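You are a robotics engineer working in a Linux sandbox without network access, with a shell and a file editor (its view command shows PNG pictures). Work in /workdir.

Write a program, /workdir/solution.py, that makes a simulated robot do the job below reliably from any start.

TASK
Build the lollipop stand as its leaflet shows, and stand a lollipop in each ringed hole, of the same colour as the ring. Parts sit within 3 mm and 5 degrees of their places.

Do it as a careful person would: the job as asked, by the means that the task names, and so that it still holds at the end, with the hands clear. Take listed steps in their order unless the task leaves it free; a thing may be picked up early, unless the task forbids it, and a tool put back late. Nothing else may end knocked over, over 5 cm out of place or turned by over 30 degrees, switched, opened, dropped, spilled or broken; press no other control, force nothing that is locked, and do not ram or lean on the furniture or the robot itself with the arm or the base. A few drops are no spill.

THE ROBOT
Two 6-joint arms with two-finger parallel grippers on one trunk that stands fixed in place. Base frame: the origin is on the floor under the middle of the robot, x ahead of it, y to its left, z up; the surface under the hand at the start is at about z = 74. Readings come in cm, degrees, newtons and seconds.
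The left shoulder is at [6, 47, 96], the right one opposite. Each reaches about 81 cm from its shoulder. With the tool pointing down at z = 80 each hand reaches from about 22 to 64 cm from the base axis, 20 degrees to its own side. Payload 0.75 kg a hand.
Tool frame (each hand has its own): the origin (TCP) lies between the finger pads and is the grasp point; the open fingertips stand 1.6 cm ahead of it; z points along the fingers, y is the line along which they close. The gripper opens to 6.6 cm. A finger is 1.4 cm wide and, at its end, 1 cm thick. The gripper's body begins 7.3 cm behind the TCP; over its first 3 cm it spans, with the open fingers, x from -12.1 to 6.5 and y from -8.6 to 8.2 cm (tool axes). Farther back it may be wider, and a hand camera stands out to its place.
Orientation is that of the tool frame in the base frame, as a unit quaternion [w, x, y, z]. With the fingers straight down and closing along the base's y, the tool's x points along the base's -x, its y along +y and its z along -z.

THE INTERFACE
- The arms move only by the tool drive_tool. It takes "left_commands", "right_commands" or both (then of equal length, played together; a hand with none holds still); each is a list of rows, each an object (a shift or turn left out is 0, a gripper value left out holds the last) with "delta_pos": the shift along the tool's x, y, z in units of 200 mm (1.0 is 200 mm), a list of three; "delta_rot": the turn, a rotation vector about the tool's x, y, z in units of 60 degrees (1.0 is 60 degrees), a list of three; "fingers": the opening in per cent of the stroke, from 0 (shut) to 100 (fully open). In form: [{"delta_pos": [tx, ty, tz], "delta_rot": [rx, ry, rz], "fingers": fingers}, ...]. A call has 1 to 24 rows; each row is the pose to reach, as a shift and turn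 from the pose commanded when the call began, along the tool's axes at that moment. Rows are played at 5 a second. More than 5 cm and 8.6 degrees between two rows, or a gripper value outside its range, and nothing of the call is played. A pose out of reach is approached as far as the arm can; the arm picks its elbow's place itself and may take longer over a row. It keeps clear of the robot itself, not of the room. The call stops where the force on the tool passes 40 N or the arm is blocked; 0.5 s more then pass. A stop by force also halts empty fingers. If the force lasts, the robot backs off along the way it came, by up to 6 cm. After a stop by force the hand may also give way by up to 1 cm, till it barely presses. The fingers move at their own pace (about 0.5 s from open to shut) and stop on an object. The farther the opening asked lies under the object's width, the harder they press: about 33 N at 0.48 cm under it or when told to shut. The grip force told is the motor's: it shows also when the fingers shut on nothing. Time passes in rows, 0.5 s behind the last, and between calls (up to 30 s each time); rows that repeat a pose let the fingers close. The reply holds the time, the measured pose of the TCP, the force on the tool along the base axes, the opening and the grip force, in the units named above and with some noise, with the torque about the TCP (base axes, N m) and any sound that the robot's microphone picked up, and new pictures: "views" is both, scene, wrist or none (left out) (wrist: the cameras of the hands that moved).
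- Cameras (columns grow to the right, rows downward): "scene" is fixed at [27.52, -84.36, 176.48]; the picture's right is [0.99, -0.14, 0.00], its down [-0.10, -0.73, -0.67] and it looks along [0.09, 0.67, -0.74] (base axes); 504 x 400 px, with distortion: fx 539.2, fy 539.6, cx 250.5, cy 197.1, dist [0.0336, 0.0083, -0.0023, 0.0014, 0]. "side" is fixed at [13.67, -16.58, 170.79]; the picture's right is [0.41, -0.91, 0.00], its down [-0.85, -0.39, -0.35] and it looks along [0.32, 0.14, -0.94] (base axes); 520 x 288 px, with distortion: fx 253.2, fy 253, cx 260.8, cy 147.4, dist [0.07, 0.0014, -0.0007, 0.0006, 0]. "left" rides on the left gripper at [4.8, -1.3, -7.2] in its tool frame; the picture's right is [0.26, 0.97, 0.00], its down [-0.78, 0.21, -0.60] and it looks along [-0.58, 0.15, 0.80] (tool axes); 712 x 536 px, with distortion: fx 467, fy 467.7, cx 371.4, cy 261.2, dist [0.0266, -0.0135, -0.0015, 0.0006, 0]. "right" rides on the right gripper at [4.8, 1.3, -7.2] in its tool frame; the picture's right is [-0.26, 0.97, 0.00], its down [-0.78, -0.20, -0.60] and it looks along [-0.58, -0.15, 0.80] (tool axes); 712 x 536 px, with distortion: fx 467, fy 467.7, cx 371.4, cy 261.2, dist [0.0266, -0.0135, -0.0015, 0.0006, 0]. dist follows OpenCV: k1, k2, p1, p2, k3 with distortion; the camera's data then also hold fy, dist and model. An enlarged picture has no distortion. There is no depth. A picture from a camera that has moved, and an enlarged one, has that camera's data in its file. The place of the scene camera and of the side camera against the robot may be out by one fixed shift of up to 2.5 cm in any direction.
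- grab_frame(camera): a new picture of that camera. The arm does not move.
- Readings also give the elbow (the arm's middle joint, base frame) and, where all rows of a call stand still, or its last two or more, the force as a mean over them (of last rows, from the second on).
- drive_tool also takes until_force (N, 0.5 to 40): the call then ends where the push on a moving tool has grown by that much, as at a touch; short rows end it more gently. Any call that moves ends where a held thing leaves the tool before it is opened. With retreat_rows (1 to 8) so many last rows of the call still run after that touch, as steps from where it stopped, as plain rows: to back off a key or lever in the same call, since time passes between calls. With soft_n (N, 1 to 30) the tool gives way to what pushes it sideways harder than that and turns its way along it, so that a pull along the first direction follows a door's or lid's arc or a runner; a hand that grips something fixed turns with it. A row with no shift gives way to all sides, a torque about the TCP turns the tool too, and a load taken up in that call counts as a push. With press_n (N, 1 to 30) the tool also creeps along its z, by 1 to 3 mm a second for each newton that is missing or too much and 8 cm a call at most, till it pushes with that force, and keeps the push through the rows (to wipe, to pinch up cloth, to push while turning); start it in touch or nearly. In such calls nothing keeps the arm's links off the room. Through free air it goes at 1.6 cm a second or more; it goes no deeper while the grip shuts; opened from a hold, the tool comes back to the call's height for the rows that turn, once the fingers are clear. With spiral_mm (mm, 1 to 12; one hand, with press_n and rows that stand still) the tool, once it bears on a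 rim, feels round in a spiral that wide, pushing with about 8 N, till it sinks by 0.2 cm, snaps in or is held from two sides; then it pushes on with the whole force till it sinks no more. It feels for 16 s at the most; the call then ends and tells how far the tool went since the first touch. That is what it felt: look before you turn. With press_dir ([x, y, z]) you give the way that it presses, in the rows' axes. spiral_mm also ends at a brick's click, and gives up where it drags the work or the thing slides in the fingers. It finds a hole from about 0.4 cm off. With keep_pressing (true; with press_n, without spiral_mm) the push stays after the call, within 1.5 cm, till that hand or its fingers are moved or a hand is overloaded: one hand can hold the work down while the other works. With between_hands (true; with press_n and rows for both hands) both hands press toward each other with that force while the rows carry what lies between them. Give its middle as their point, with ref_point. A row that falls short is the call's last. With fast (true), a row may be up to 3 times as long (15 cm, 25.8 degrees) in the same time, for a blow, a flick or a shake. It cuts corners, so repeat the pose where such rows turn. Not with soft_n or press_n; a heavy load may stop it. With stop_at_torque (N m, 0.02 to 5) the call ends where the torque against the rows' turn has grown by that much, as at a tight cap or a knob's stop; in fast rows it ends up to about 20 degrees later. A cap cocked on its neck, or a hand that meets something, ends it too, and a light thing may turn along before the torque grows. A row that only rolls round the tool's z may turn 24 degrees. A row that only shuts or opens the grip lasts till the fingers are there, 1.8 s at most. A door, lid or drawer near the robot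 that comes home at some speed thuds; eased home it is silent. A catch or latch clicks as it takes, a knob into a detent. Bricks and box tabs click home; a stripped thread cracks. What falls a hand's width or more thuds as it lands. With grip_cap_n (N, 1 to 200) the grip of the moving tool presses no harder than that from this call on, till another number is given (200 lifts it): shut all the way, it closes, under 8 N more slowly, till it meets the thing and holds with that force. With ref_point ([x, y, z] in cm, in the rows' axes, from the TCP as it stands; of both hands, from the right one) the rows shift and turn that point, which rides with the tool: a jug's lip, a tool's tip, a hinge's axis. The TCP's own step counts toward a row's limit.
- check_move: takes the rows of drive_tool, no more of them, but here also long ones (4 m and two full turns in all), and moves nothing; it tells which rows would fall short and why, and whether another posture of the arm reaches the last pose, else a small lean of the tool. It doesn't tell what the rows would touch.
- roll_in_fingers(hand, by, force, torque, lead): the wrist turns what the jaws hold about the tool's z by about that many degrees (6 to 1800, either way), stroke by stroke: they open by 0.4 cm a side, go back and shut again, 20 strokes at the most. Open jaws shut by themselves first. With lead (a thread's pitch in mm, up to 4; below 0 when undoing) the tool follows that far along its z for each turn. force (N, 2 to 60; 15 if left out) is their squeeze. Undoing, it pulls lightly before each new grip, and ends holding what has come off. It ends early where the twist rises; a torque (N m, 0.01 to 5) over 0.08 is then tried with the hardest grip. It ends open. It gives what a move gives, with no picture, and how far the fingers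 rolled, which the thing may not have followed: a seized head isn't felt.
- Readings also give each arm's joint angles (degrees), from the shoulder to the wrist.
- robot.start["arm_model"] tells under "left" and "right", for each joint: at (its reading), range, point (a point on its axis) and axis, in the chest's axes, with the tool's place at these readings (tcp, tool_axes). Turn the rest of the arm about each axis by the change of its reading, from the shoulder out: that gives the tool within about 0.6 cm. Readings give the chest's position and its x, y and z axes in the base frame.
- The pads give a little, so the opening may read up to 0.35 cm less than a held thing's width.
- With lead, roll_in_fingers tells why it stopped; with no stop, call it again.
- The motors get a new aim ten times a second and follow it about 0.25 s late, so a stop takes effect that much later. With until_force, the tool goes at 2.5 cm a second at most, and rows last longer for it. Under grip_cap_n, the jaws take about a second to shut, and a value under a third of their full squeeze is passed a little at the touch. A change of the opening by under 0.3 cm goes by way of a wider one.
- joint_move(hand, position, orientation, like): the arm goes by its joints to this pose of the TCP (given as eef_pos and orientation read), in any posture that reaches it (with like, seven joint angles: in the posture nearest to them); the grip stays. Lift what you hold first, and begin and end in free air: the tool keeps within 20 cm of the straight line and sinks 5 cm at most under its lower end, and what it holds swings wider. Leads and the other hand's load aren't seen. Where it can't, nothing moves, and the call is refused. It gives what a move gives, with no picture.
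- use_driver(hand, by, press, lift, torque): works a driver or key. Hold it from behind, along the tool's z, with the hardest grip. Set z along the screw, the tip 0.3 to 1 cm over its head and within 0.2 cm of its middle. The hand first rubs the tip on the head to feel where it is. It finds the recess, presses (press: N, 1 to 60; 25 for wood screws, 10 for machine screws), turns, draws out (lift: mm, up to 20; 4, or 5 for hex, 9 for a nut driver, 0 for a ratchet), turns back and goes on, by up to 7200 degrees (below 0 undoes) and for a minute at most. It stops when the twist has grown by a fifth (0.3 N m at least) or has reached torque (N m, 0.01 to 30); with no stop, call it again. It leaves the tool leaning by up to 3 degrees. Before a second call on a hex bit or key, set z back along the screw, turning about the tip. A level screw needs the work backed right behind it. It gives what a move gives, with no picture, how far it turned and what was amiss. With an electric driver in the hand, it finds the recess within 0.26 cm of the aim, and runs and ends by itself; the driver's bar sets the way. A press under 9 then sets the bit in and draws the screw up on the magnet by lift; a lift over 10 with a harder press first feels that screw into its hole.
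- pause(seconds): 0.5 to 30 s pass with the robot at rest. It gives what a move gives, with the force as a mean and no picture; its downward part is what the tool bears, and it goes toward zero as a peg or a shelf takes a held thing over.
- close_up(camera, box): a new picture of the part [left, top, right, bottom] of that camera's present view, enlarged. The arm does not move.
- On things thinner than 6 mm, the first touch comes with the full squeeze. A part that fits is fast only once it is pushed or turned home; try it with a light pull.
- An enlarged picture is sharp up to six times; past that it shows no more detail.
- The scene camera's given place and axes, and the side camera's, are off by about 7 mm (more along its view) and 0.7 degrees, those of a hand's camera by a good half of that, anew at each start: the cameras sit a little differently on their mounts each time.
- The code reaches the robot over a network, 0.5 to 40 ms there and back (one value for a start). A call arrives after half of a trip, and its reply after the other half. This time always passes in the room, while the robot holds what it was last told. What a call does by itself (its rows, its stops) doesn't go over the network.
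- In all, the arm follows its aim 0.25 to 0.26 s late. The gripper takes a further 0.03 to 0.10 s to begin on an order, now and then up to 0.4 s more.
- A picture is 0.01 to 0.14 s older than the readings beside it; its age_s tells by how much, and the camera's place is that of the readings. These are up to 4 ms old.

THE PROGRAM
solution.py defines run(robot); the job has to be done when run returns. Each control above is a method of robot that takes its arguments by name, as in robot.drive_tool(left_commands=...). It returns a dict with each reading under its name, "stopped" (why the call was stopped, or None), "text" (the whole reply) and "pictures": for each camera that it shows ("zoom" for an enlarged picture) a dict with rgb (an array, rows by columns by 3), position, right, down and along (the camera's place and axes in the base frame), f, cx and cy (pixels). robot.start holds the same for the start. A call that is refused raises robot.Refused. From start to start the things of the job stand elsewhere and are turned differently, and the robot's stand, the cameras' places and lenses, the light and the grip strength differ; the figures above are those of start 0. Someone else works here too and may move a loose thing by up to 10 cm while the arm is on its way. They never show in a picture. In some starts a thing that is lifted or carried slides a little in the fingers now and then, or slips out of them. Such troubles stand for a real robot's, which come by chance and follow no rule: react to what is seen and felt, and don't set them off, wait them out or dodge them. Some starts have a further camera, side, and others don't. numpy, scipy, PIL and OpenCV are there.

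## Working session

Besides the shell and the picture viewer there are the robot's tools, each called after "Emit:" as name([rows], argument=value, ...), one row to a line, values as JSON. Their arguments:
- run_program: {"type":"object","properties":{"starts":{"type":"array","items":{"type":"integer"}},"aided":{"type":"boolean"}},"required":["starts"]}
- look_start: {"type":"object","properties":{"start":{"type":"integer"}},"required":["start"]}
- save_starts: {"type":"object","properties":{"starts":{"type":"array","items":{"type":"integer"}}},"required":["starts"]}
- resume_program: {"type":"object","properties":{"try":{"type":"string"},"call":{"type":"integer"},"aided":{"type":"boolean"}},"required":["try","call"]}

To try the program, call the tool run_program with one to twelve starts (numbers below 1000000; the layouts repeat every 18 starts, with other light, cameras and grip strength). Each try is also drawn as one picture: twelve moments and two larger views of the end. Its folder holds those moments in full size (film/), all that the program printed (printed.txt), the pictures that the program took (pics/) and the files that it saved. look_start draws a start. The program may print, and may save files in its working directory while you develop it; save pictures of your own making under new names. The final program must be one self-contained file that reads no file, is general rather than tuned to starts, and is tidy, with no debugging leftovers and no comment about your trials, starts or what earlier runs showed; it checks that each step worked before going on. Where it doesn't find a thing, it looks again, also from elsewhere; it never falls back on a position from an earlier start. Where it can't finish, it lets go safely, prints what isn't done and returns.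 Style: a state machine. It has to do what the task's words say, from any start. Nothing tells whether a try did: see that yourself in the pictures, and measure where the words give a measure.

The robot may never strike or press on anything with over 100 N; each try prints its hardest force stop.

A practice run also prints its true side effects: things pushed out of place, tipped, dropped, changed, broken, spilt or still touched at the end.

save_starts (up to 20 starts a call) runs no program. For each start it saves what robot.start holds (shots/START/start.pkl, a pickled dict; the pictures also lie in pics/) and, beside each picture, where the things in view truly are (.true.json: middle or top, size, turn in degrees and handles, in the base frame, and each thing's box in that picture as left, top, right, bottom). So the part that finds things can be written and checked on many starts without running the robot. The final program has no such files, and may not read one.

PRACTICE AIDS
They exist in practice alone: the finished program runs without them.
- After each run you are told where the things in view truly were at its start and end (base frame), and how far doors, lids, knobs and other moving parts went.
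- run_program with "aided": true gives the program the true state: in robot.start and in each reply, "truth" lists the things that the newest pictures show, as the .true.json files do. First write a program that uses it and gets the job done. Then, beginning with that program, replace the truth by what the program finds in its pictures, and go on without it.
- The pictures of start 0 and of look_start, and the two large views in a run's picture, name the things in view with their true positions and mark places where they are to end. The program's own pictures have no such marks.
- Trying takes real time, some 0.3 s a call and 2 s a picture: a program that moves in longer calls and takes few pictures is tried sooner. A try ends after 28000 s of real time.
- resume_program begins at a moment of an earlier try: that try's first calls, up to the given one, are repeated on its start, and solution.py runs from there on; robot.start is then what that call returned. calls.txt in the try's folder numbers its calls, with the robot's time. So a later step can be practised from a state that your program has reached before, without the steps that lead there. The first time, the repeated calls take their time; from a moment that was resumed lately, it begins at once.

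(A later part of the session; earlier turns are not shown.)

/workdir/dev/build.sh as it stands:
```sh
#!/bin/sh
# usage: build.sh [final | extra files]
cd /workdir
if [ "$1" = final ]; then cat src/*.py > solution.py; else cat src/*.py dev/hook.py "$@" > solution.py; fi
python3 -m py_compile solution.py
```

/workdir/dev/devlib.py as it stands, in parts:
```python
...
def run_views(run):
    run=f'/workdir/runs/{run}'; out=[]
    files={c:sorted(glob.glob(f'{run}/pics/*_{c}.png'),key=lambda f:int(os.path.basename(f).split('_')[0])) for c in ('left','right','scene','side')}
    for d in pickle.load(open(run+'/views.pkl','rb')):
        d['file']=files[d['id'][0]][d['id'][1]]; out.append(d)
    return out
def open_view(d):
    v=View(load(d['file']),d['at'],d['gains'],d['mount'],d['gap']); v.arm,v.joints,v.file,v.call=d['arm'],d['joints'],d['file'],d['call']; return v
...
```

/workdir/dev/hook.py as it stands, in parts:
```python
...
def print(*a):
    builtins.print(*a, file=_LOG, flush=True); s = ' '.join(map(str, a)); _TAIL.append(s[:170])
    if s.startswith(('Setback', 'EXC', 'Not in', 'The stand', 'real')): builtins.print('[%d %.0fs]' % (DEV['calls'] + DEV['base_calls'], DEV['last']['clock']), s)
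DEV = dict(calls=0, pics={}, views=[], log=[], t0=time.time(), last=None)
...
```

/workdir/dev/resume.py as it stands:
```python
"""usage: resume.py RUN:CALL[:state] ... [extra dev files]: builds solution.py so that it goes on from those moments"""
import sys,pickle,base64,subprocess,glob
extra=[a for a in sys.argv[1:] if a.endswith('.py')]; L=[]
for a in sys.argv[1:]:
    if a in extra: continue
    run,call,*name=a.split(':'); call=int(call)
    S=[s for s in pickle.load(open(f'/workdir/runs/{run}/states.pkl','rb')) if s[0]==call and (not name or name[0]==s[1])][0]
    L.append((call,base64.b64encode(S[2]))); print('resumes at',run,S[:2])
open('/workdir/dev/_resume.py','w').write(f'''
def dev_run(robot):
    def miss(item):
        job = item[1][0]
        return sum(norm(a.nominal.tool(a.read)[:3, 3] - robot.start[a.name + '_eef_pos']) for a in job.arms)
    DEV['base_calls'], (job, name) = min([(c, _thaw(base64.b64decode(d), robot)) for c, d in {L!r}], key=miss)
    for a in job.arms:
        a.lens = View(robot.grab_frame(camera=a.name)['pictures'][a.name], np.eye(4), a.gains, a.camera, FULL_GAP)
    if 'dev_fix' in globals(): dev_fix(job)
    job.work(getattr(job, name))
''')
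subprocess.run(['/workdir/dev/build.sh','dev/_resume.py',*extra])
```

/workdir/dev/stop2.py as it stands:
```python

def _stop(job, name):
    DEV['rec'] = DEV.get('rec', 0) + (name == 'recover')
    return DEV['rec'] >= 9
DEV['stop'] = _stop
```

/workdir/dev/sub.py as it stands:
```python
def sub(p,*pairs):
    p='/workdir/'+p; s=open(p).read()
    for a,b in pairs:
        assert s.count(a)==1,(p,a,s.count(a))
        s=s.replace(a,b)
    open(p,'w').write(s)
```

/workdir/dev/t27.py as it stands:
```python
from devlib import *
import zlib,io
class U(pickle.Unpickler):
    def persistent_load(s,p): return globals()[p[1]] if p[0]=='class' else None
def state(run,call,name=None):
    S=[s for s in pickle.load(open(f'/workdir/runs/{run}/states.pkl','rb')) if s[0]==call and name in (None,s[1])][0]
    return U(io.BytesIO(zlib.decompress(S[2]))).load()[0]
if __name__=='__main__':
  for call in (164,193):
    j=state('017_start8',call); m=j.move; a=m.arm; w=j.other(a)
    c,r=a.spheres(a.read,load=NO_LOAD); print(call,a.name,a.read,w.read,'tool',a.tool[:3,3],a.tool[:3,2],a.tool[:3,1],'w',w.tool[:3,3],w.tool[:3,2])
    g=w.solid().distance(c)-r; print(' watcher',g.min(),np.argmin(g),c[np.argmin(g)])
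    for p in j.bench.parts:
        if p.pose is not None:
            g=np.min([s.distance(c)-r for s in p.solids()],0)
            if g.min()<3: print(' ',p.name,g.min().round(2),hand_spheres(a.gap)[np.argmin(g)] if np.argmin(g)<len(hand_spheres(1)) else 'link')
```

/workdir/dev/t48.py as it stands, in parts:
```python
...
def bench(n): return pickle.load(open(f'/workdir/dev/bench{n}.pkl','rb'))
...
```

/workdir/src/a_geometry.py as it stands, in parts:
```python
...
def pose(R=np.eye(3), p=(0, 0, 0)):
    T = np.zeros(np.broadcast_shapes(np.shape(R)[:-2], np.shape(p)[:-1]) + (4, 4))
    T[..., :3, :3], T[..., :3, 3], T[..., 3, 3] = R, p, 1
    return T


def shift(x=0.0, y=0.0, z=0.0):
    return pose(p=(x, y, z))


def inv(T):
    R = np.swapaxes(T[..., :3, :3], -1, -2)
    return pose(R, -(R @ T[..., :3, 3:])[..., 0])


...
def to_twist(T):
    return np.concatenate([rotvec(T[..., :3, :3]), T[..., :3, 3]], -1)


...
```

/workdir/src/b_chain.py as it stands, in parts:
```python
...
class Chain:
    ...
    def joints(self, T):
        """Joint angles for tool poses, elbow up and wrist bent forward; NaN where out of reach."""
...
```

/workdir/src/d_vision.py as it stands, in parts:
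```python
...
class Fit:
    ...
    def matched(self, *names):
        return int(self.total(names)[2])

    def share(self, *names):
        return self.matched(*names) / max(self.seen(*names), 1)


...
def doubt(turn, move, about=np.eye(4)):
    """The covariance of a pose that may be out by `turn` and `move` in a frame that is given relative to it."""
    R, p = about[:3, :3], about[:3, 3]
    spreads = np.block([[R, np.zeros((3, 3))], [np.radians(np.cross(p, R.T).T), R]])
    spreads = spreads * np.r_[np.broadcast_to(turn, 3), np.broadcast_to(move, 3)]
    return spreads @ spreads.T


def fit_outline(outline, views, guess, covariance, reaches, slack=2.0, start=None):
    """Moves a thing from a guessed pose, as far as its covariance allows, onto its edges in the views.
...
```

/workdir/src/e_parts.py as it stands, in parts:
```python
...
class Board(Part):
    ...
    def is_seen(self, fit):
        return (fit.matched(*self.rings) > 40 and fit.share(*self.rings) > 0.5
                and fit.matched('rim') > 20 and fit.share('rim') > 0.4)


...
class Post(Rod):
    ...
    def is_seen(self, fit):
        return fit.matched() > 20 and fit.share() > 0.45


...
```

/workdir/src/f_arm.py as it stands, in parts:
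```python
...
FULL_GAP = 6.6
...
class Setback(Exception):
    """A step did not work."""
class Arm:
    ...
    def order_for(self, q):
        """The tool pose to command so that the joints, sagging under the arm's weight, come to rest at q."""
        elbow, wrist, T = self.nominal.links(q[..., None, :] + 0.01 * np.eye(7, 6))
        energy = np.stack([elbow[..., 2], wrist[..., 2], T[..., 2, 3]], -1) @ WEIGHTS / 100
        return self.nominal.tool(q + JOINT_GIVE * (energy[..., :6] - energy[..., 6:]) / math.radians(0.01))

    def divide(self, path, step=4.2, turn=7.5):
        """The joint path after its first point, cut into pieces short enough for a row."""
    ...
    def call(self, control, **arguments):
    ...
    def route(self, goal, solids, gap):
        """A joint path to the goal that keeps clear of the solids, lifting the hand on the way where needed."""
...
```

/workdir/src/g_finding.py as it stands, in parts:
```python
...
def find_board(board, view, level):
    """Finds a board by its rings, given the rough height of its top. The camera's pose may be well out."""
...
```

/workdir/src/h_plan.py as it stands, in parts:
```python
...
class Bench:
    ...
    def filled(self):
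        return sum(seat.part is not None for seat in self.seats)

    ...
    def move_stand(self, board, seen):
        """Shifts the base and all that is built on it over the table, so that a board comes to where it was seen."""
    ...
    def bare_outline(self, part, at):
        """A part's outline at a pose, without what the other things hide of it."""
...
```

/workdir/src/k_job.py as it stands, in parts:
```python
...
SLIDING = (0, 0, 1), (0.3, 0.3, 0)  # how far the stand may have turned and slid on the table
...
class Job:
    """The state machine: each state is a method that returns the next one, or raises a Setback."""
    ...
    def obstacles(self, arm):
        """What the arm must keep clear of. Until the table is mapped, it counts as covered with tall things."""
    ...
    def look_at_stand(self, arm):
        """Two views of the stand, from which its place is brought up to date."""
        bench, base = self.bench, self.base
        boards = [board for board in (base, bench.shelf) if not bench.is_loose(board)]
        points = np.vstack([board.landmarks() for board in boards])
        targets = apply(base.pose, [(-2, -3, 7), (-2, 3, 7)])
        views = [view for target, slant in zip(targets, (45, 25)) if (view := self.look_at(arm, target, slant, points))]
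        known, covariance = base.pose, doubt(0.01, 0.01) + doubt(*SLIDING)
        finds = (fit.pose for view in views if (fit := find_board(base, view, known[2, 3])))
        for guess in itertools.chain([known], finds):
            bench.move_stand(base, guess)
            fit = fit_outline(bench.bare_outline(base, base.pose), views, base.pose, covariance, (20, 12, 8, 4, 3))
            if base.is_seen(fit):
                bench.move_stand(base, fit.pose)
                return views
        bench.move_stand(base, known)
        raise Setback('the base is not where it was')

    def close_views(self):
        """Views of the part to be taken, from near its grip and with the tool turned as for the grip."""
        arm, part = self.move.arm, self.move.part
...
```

```bash
cd /workdir; cat src/d_vision.py; cat src/c_solids.py
```

```text
# ---------------------------------------------------------------- pictures

# hue, hue tolerance, and least and most saturation of each colour
TINTS = {
    'red': (-2, 15, 0.36, 2), 'orange': (25, 13, 0.44, 2), 'yellow': (49, 14, 0.36, 2),
    'green': (120, 40, 0.18, 2), 'blue': (210, 24, 0.28, 2), 'purple': (263, 26, 0.24, 2),
    'pink': (-28, 18, 0.16, 2), 'brown': (18, 14, 0.22, 0.48), 'wood': (28, 16, 0.22, 0.62),
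    'print': (22, 32, 0.40, 2),
}


def hue_saturation(rgb):
    a = rgb[..., 0] - (rgb[..., 1] + rgb[..., 2]) / 2
    b = (rgb[..., 1] - rgb[..., 2]) * 0.866
    return np.degrees(np.arctan2(b, a)), np.hypot(a, b) / (rgb.max(-1) + 12)


def likeness(hue, saturation, colour):
    """How much pixels look like a colour, from 0 to 1."""
    middle, tolerance, least, most = TINTS[colour]
    by_hue = np.clip(2.5 - 2 * np.abs(wrap(hue - middle)) / tolerance, 0, 1)
    return by_hue * np.clip(0.5 + np.minimum(1.5 * (saturation / least - 1), 8 * (most - saturation)), 0, 1)


def white_balance(rgb):
    """Channel gains that turn the bright, nearly colourless parts of a picture grey."""
    pixels = np.asarray(rgb, np.float32)[::4, ::4].reshape(-1, 3)
    level = pixels.mean(1)
    pixels = pixels[(level > 0.6 * np.percentile(level, 90)) & (pixels.max(1) < 250)]
    gains = np.ones(3, np.float32)
    for limit in (0.3, 0.15, 0.1):
        grey = pixels[hue_saturation(pixels * gains)[1] < limit]
        if len(grey) > 50:
            gains = np.median(grey.mean(1, keepdims=True) / (grey + 1), axis=0).astype(np.float32)
    return gains / gains.mean()


def told_pose(picture):
    axes = np.column_stack([picture['right'], picture['down'], picture['along']])
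    return pose(Rotation.from_matrix(axes).as_matrix(), picture['position'])


def finger_corners(side, gap):
    """Corners of one finger's hull in the tool frame."""
    sections = ((1.6, 0.5, 0.15, 0.3), (-3.6, 2.5, 0.5, 2.5), (-4.8, 3.0, 0.5, 2.5))
    return np.array([(sx * half, side * (gap / 2 + y), z)
                     for z, half, *ys in sections for y in ys for sx in (-1, 1)])


class View:
    """A picture with its lens and the camera's pose; a hand's view also knows where its fingers are."""

    def __init__(self, picture, at, gains=None, mount=None, gap=None):
        gains = white_balance(picture['rgb']) if gains is None else gains
        self.rgb = cv2.GaussianBlur(np.asarray(picture['rgb'], np.float32) * gains, (0, 0), 0.7)
        self.height, self.width = self.rgb.shape[:2]
        self.focal = np.array([picture['f'], picture.get('fy', picture['f'])])
        self.centre = np.array([picture['cx'], picture['cy']])
        self.dist = np.asarray(picture.get('dist', np.zeros(5)), float)
        self.at, self.mount, self.gap = at, mount, gap
        self.arm = self.joints = self.tint = None
        self.clear = np.zeros((self.height, self.width), np.uint8)
        self.clear[3:-3, 3:-3] = 1
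        if mount is not None:
            self.hide_fingers([apply(inv(mount), finger_corners(side, gap)) for side in (-1, 1)])

    def hide_fingers(self, hulls):
        """Hides the fingers: where they are expected, and what is as dark and grey as they are nearby."""
        def covered(shifts):
            mask = np.zeros_like(self.clear)
            for corners in hulls:
                pixels = self.pixels(corners[:, None] + shifts).reshape(-1, 2)
                cv2.fillConvexPoly(mask, cv2.convexHull(np.round(pixels).astype(np.int32)), 1)
            return mask > 0

        sure, near = covered(np.zeros(3)), covered(0.4 * np.r_[np.eye(3), -np.eye(3)])
        channels = cv2.split(self.rgb)
        most, least = np.max(channels, 0), np.min(channels, 0)
        alike = (most < 1.5 * np.median(most[sure]) + 8) & (least > 0.65 * most - 6)
        self.clear[cv2.dilate(np.uint8(sure | near & alike), np.ones((5, 5))) > 0] = 0

    def pixels(self, points):
        """Projects points given in the camera's frame."""
        xy = np.clip(points[..., :2] / np.maximum(points[..., 2:], 0.2), -6, 6)
        x, y = xy[..., 0], xy[..., 1]
        k1, k2, p1, p2, k3 = self.dist
        r2 = np.minimum(x * x + y * y, 1.5)
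        radial = 1 + r2 * (k1 + r2 * (k2 + r2 * k3))
        u = x * radial + 2 * p1 * x * y + p2 * (r2 + 2 * x * x)
        v = y * radial + 2 * p2 * x * y + p1 * (r2 + 2 * y * y)
        return np.stack([u, v], -1) * self.focal + self.centre

    def local(self, T):
        return inv(self.at) @ T

    def in_frame(self, frame):
        view = copy.copy(self)
        view.at = inv(frame) @ self.at
        return view

    def project(self, points):
        return self.pixels(apply(inv(self.at), points))

    def rays(self, pixels):
        K = np.array([[self.focal[0], 0, self.centre[0]], [0, self.focal[1], self.centre[1]], [0, 0, 1]])
        xy = cv2.undistortPoints(np.asarray(pixels, float).reshape(-1, 1, 2), K, self.dist).reshape(-1, 2)
        rays = np.column_stack([xy, np.ones(len(xy))]) @ self.at[:3, :3].T
        return (rays / np.linalg.norm(rays, axis=1, keepdims=True)).reshape(np.shape(pixels)[:-1] + (3,))

    def on_level(self, pixels, z):
        """Where the pixels' rays meet the level plane at height z."""
        rays, eye = self.rays(pixels), self.at[:3, 3]
        return eye + rays * ((z - eye[2]) / np.minimum(rays[..., 2:], -0.02))

    def sample(self, pixels):
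        """Colours at the pixels, and whether each is in plain view."""
        shape = pixels.shape[:-1]
        grid = pixels.reshape(shape[0], -1, 2).astype(np.float32)
        colours = cv2.remap(self.rgb, grid, None, cv2.INTER_LINEAR, borderMode=cv2.BORDER_REPLICATE)
        seen = cv2.remap(self.clear, grid, None, cv2.INTER_NEAREST)
        return colours.reshape(shape + (3,)), seen.reshape(shape) > 0

    def colours_at(self, points):
        """Colours of points in the room, and whether each is in plain view."""
        local = apply(inv(self.at), points)
        colours, seen = self.sample(self.pixels(local))
        return colours, seen & (local[..., 2] > 1)

    def shows(self, points, slant=90):
        return self.colours_at(points)[1] & (angle_between(self.at[:3, 3] - points, UP) < slant)

    def mask(self, colour):
        """The pixels of a colour, in a picture of half the size."""
        if self.tint is None:
            self.tint = hue_saturation(self.rgb[::2, ::2])
        return ((likeness(*self.tint, colour) > 0.5) & (self.clear[::2, ::2] > 0)).astype(np.uint8)


# ---------------------------------------------------------------- fitting outlines to pictures

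@dataclass
class Edge:
    """Points along a part of a thing's outline; the cue tells how its inner side looks."""
    name: str
    cue: str
    points: np.ndarray
    along: np.ndarray
    outward: np.ndarray

    def without(self, dropped):
        return Edge(self.name, self.cue, self.points[~dropped], self.along[~dropped], self.outward[~dropped])


def line_edge(name, cue, a, b, outward, count):
    a, b = np.asarray(a, float), np.asarray(b, float)
    points = a + (np.arange(count)[:, None] + 0.5) / count * (b - a)
    return Edge(name, cue, points, np.tile(unit(b - a), (count, 1)), np.tile(outward, (count, 1)))


def arc_edge(name, cue, centre, radius, count, axes=np.eye(3), span=(0, 360)):
    angles = np.radians(span[0] + (np.arange(count)[:, None] + 0.5) / count * (span[1] - span[0]))
    radial = np.cos(angles) * axes[:, 0] + np.sin(angles) * axes[:, 1]
    return Edge(name, cue, centre + radius * radial, np.cross(axes[:, 2], radial), radial)


def stands_out(inner, outer, cue):
    """How well two colours suit the two sides of an edge, up to 1. A 'plain' thing may be lighter or darker."""
    if cue in TINTS:
        return likeness(*hue_saturation(inner), cue) - likeness(*hue_saturation(outer), cue)
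    ratios = np.log((inner + 25) / (outer + 25))
    if cue == 'light':
        return np.minimum(4 * ratios.mean(-1), 1)
    plain = np.clip(3 - 10 * hue_saturation(inner)[1], 0, 1) * np.clip(inner.mean(-1) / 25 - 2, 0, 1)
    return plain * np.minimum(np.maximum(7 * ratios.max(-1), -4 * ratios.min(-1)), 1)


def seek_edge(view, T, edge, reach):
    """Looks for an edge across its projection: pixels found, their normals, and which were seen and found."""
    points = apply(T, edge.points)
    pixels = view.pixels(points)
    along = view.pixels(points + 0.01 * edge.along @ T[:3, :3].T) - pixels
    outward = view.pixels(points + 0.01 * edge.outward @ T[:3, :3].T) - pixels
    normals = along[:, ::-1] * [1, -1] / (np.linalg.norm(along, axis=1, keepdims=True) + 1e-9)
    normals *= np.where(np.sum(normals * outward, 1) < 0, -1, 1)[:, None]
    steps = np.arange(-round(2 * reach) - 6, round(2 * reach) + 7) / 2
    colours, clear = view.sample(pixels[:, None] + steps[:, None] * normals[:, None])
    offsets = steps[6:-6]
    drop = stands_out(colours[:, 3:-9], colours[:, 9:-3], edge.cue) * (clear[:, 3:-9] & clear[:, 9:-3])
    best = np.argmax(drop * (1 - 0.4 * (offsets / reach) ** 2), 1)
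    rows = np.arange(len(best))
    contrast = np.linalg.norm(colours[:, 2:] - colours[:, :-2], axis=2)
    near = best[:, None] + 5 + np.arange(-3, 4)
    peak = near[rows, np.argmax(contrast[rows[:, None], near], 1)]
    a, b, c = (contrast[rows, peak + k] for k in (-1, 0, 1))
    offset = steps[peak + 1] + 0.5 * np.clip(0.5 * (a - c) / np.minimum(a - 2 * b + c, -1e-6), -1, 1)
    seen = clear[:, len(steps) // 2] & (points[:, 2] > 1)
    return pixels + offset[:, None] * normals, normals, seen, seen & (drop[rows, best] > 0.22)


@dataclass
class Fit:
    """A fitted pose, its information matrix and, for each named edge, the points in all, seen and matched."""
    pose: np.ndarray
    information: np.ndarray
    counts: dict

    def total(self, names):
        rows = [row for name, row in self.counts.items() if not names or name in names]
        return np.sum(rows, axis=0) if rows else np.zeros(3)

    def seen(self, *names):
        return int(self.total(names)[1])

    def matched(self, *names):
        return int(self.total(names)[2])

    def share(self, *names):
        return self.matched(*names) / max(self.seen(*names), 1)


NOT_FOUND = Fit(None, None, {})


def doubt(turn, move, about=np.eye(4)):
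    """The covariance of a pose that may be out by `turn` and `move` in a frame that is given relative to it."""
    R, p = about[:3, :3], about[:3, 3]
    spreads = np.block([[R, np.zeros((3, 3))], [np.radians(np.cross(p, R.T).T), R]])
    spreads = spreads * np.r_[np.broadcast_to(turn, 3), np.broadcast_to(move, 3)]
    return spreads @ spreads.T


def fit_outline(outline, views, guess, covariance, reaches, slack=2.0, start=None):
    """Moves a thing from a guessed pose, as far as its covariance allows, onto its edges in the views.

    outline(eye) lists its edges as seen from a point; reaches are the search widths in pixels, round by round.
    """
    prior = np.linalg.inv(covariance)
    T, information, counts = guess if start is None else start, prior, {}
    for reach in reaches:
        finds = []
        for view in views:
            local = view.local(T)
            edges = [edge for edge in outline(inv(local)[:3, 3]) if len(edge.points)]
            if edges:
                names = np.concatenate([[edge.name] * len(edge.points) for edge in edges])
                points = np.concatenate([edge.points for edge in edges])
                sought = map(np.concatenate, zip(*(seek_edge(view, local, edge, reach) for edge in edges)))
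                finds.append((view, names, points, *sought))
        scale = max(0.5 * slack, reach / 4)
        for _ in range(4):
            information, tallies = prior.copy(), []
            pull = -prior @ to_twist(inv(guess) @ T)
            for view, names, points, pixels, normals, seen, found in finds:
                local = view.local(T)
                P = apply(local, points)
                miss = np.sum((view.pixels(P) - pixels) * normals, 1)
                n = normals * view.focal / P[:, 2:]
                n = np.column_stack([n, -np.sum(n * P[:, :2], 1) / P[:, 2]]) @ local[:3, :3]
                J = np.column_stack([np.radians(np.cross(points, n)), n])
                weights = found * 0.25 / (scale ** 2 + miss ** 2)
                information += J.T @ (J * weights[:, None])
                pull -= J.T @ (weights * miss)
                tallies.append((names, np.column_stack([np.ones(len(miss)), seen, found & (np.abs(miss) < slack)])))
            T = T @ from_twist(np.linalg.solve(information, pull))
        counts = {}
        for names, tally in tallies:
            for name in set(names):
                counts[name] = counts.get(name, 0) + tally[names == name].sum(0)
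    return Fit(T, information, counts)


# ---------------------------------------------------------------- keeping clear

@dataclass
class Solid:
    """A box with rounded edges: all points within `radius` of the box of these half sizes."""
    frame: np.ndarray
    half: tuple
    radius: float = 0.0

    def distance(self, points):
        return norm(np.maximum(np.abs(apply(inv(self.frame), points)) - self.half, 0)) - self.radius


@dataclass
class Cloud:
    """A solid made of spheres."""
    centres: np.ndarray
    radii: np.ndarray

    def distance(self, points):
        return np.min(cdist(points, self.centres) - self.radii, 1)


class Relief:
    """The marked half-centimetre cells of a level grid, raised to a height."""

    def __init__(self, frame, mask, height):
        self.frame, self.height = frame, height
        self.gaps = np.clip(cv2.distanceTransform(np.uint8(~mask), cv2.DIST_L2, 5) / 2 - 0.25, 0, 50)

    def distance(self, points):
        x, y, z = np.moveaxis(apply(inv(self.frame), points), -1, 0)
        row, column = (np.clip(np.rint(2 * v), 0, n - 1).astype(int) for v, n in zip((y, x), self.gaps.shape))
        return np.hypot(self.gaps[row, column], np.maximum(z - self.height, 0))


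def block(frame, xs, ys, zs, radius=0.0):
    low, high = np.array([xs, ys, zs], float).T
    return Solid(frame @ pose(p=(low + high) / 2), (high - low) / 2, radius)


def clearance(centres, radii, solids):
    """The least gap between sets of spheres (..., n, 3) and the solids."""
    points = centres.reshape(-1, 3)
    gaps = np.full(len(points), 50.0)
    for first, solid in itertools.product(range(0, len(points), 8000), solids):
        batch = slice(first, first + 8000)
        gaps[batch] = np.minimum(gaps[batch], solid.distance(points[batch]))
    return np.min(gaps.reshape(centres.shape[:-1]) - radii, -1)


def is_in_sight(eyes, points, solids):
    """For each eye and point, whether the line of sight is free of the solids."""
    ways = unit(eyes[:, None] - points)[:, :, None]
    distances = np.geomspace(0.7, 18, 16)
    return clearance(points[:, None] + ways * distances[:, None], 0.08 * distances, solids) > 0


def hand_spheres(gap):
    """Spheres (x, y, z, radius) that fill a gripper in its tool frame."""
    finger = ((1.1, 0.25, 0.5), (0.3, 0.6, 0.55), (-0.7, 0.8, 0.7), (-1.9, 1.05, 0.9), (-3.3, 1.35, 1.15),
              (-5.0, 1.75, 1.35), (-6.6, 1.75, 1.35))
    pairs = list(itertools.product((-1, 1), repeat=2))
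    spheres = [(sx * x, sy * (gap / 2 + r), z, r) for z, x, r in finger for sx, sy in pairs]
    spheres += [(sx * 1.5, sy * y, -8.8, 2.7) for y in (1.2, 3.6, 5.4, 7.0) for sx, sy in pairs]
    spheres += [(x, y, z, 2.9) for x, z in ((-10.3, -10.6), (-8.0, -11.5), (-5.5, -12.0)) for y in (-1.3, 1.3)]
    spheres += [(x, y, z, 1.6) for x, z in ((5.8, -8.2), (4.2, -9.0)) for y in (-1.4, 1.4)]
    spheres += [(-1.2, 0, -13, 4.6), (0, 0, -17, 4), (0, 0, -21, 4)]
    return np.array(spheres)
```

```bash
cd /workdir/dev; cat > t70.py <<'E'
from t27 import *
run='045_start174'; j=state(run,112,'survey'); V=run_views(run); b=j.bench; base=b.base
cov=doubt(0.01, 0.01) + doubt(*SLIDING)
for idx in ((56,57),(58,59),(70,71)):
    views=[open_view(V[i]) for i in idx]
    for d in ((0,0),(0,3),(3,0),(0,8),(1,1)):
        at=shift(*d)@base.pose
        f=fit_outline(b.bare_outline(base,at),views,at,cov,(20,12,8,4,3)); print(idx,d,f.pose[:3,3]-base.pose[:3,3],f.counts['rim'],f.matched(*base.rings))
E
python3 t70.py
```

```text
(56, 57) (0, 0) [ 0.06 -0.01  0.  ] [244. 244. 163.] 18
(56, 57) (0, 3) [0.02 3.18 0.  ] [231. 231. 111.] 0
(56, 57) (3, 0) [2.55 0.   0.  ] [244. 244.  73.] 0
(56, 57) (0, 8) [-0.    8.16  0.  ] [237. 237.  73.] 0
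(56, 57) (1, 1) [0.06 0.   0.  ] [243. 243. 158.] 18
(58, 59) (0, 0) [-0.07 -0.03  0.  ] [244. 244. 151.] 15
(58, 59) (0, 3) [-0.12  3.14  0.  ] [231. 231.  92.] 0
(58, 59) (3, 0) [ 2.67 -0.01  0.  ] [244. 244.  67.] 0
(58, 59) (0, 8) [-0.13  8.15  0.  ] [237. 237.  57.] 0
(58, 59) (1, 1) [-0.02 -0.02  0.  ] [243. 243. 169.] 17
(70, 71) (0, 0) [-0.16 -0.02  0.  ] [244. 244. 155.] 16
(70, 71) (0, 3) [-0.2   3.12  0.  ] [231. 231. 101.] 0
(70, 71) (3, 0) [ 2.63 -0.01  0.  ] [244. 244.  67.] 0
(70, 71) (0, 8) [-0.18  8.08  0.  ] [238. 238.  70.] 0
(70, 71) (1, 1) [-0.11 -0.01  0.  ] [243. 243. 167.] 17
```

```bash
cd /workdir/dev; PYTHONPATH=. python3 - <<'E'
from sub import sub
sub('src/k_job.py', ('''        """Two views of the stand, from which its place is brought up to date."""
''','''        """Two views of the stand, which bring its place up to date. If the base's rings are covered, its rim tells."""
'''),
("""        known, covariance = base.pose, doubt(0.01, 0.01) + doubt(*SLIDING)
        finds = (fit.pose for view in views if (fit := find_board(base, view, known[2, 3])))
        for guess in itertools.chain([known], finds):
            bench.move_stand(base, guess)
            fit = fit_outline(bench.bare_outline(base, base.pose), views, base.pose, covariance, (20, 12, 8, 4, 3))
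            if base.is_seen(fit):
                bench.move_stand(base, fit.pose)
                return views
        bench.move_stand(base, known)
        raise Setback('the base is not where it was')
""","""        known, covariance = base.pose, doubt(0.01, 0.01) + doubt(*SLIDING)

        def fit_near(guess):
            bench.move_stand(base, guess)
            return fit_outline(bench.bare_outline(base, base.pose), views, base.pose, covariance, (20, 12, 8, 4, 3))

        finds = (fit.pose for view in views if (fit := find_board(base, view, known[2, 3])))
        fit = next(filter(base.is_seen, map(fit_near, itertools.chain([known], finds))), None) or fit_near(known)
        if fit.matched('rim') <= 20 or fit.share('rim') <= 0.4:
            raise Setback('the base is not where it was')
        bench.move_stand(base, fit.pose)
        return views
"""))
E
cd ..; python3 dev/resume.py 045_start174:112:survey dev/stop2.py
```

```text
resumes at 045_start174 (112, 'survey')
```

Emit:
resume_program(try="045_start174", call=112)

```text
start 174: the program ran to its end; ended at 804 s after 232 calls; force stops 0; side effects: none; picture: runs/046_start174/film.png
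truly, at the start (base frame, cm): stand post middle [41.1, -16.9, 79.5], turned -123.0 degrees; stand post middle [37.3, -22.8, 79.5], turned -123.0 degrees; stand shelf middle [31.6, 0.0, 74.9], turned -94.0 degrees; lollipop sign middle [47.0, -24.8, 80.7], turned -123.0 degrees; purple lollipop middle [31.5, 21.5, 74.9], turned -142.0 degrees; blue lollipop middle [57.0, 33.0, 74.9], turned -50.0 degrees; pink lollipop middle [34.6, 31.4, 74.9], turned -77.0 degrees; red lollipop middle [42.4, 33.1, 74.9], turned 72.0 degrees; yellow lollipop middle [69.1, 29.3, 74.9], turned 118.0 degrees; green lollipop middle [57.7, -1.5, 74.9], turned -142.0 degrees; orange lollipop middle [31.0, 15.4, 74.9], turned -138.0 degrees; brown lollipop middle [43.4, 19.7, 78.8], turned -129.0 degrees; stand base middle [46.8, 1.5, 75.3], turned -90.0 degrees; folded orange t-shirt middle [47.0, 49.5, 77.1], turned -89.0 degrees; parts holder middle [43.0, -22.3, 75.0], turned -123.0 degrees; lollipop holder middle [46.8, 23.0, 75.0], turned -90.0 degrees
truly, at the end (base frame, cm): stand post middle [50.3, 10.1, 80.1], turned -84.0 degrees; stand post middle [50.3, -7.1, 80.1], turned 38.0 degrees; stand shelf middle [50.2, 1.5, 84.5], turned -90.0 degrees; lollipop sign middle [51.5, 1.6, 90.1], turned -90.0 degrees; purple lollipop middle [49.1, 6.7, 88.4], turned 84.0 degrees; blue lollipop middle [49.2, 1.8, 88.4], turned 53.0 degrees; pink lollipop middle [49.5, -3.8, 88.4], turned 59.0 degrees; red lollipop middle [43.3, 9.0, 79.2], turned 94.0 degrees; yellow lollipop middle [43.3, 3.9, 79.2], turned 72.0 degrees; green lollipop middle [43.3, -0.9, 79.2], turned 89.0 degrees; orange lollipop middle [43.3, -6.1, 79.2], turned 63.0 degrees; folded orange t-shirt middle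 [46.4, 49.4, 77.1], turned -88.0 degrees; green toffee middle [38.5, -53.1, 75.2], turned -106.0 degrees; green toffee middle [37.1, -48.1, 75.2], turned 77.0 degrees; purple toffee middle [36.5, -57.7, 75.2], turned 168.0 degrees; purple toffee middle [37.0, -43.0, 75.2], turned 172.0 degrees
[344 804s] The stand is built and filled.
filled 11
[344 804s] real 863 s, cpu 52 s
```

```bash
cd /workdir; cat > dev/drop.py <<'E'

import random
DROPS = globals().get('DROPS', ['post', 'shelf', 'sign']); _rnd = random.Random()
_carry = Job.carry
def carry(self):
    move = self.move; arm = move.arm; name = move.part.name
    if name in DROPS and move.seat and (name != 'post' or self.bench.filled() or _rnd.random() < 0.5):
        DROPS.remove(name)
        tool = shift(z=2.5 + move.part.depth) @ move.goal @ inv(move.held)
        steps = arm.divide([arm.command, *arm.route(arm.joints(tool), self.obstacles(arm), arm.gap)])
        k = _rnd.randrange(0, len(steps)); steps = steps[:k + 3]
        for first in range(0, len(steps), 24):
            part = steps[first:first + 24]
            twists = to_twist(inv(arm.order_for(arm.command)) @ arm.order_for(part))
            rows = [{'delta_pos': (x[3:] / 20).tolist(), 'delta_rot': (x[:3] / 60).tolist()} for x in twists]
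            if first <= k < first + 24: rows[k - first]['fingers'] = float(100 * (arm.gap + 0.9) / FULL_GAP)
            r = arm.call(arm.robot.drive_tool, **{arm.name + '_commands': rows}); arm.command = part[-1]
            if r['stopped']: arm.command, arm.in_step = arm.read, False; break
        raise Setback(f'let the {name} fall in row {k} at {(arm.tool @ move.held)[:3, 3].round(0)}')
    return _carry(self)
Job.carry = carry
def _stop(job, name):
    DEV['rec'] = DEV.get('rec', 0) + (name == 'recover')
    return DEV['rec'] >= 8 or name == 'choose' and (not DROPS and (STOP_AT is None or job.bench.filled() >= STOP_AT))
STOP_AT = globals().get('STOP_AT')
DEV['stop'] = _stop
E
dev/build.sh dev/drop.py
```

```text
(no output)
```

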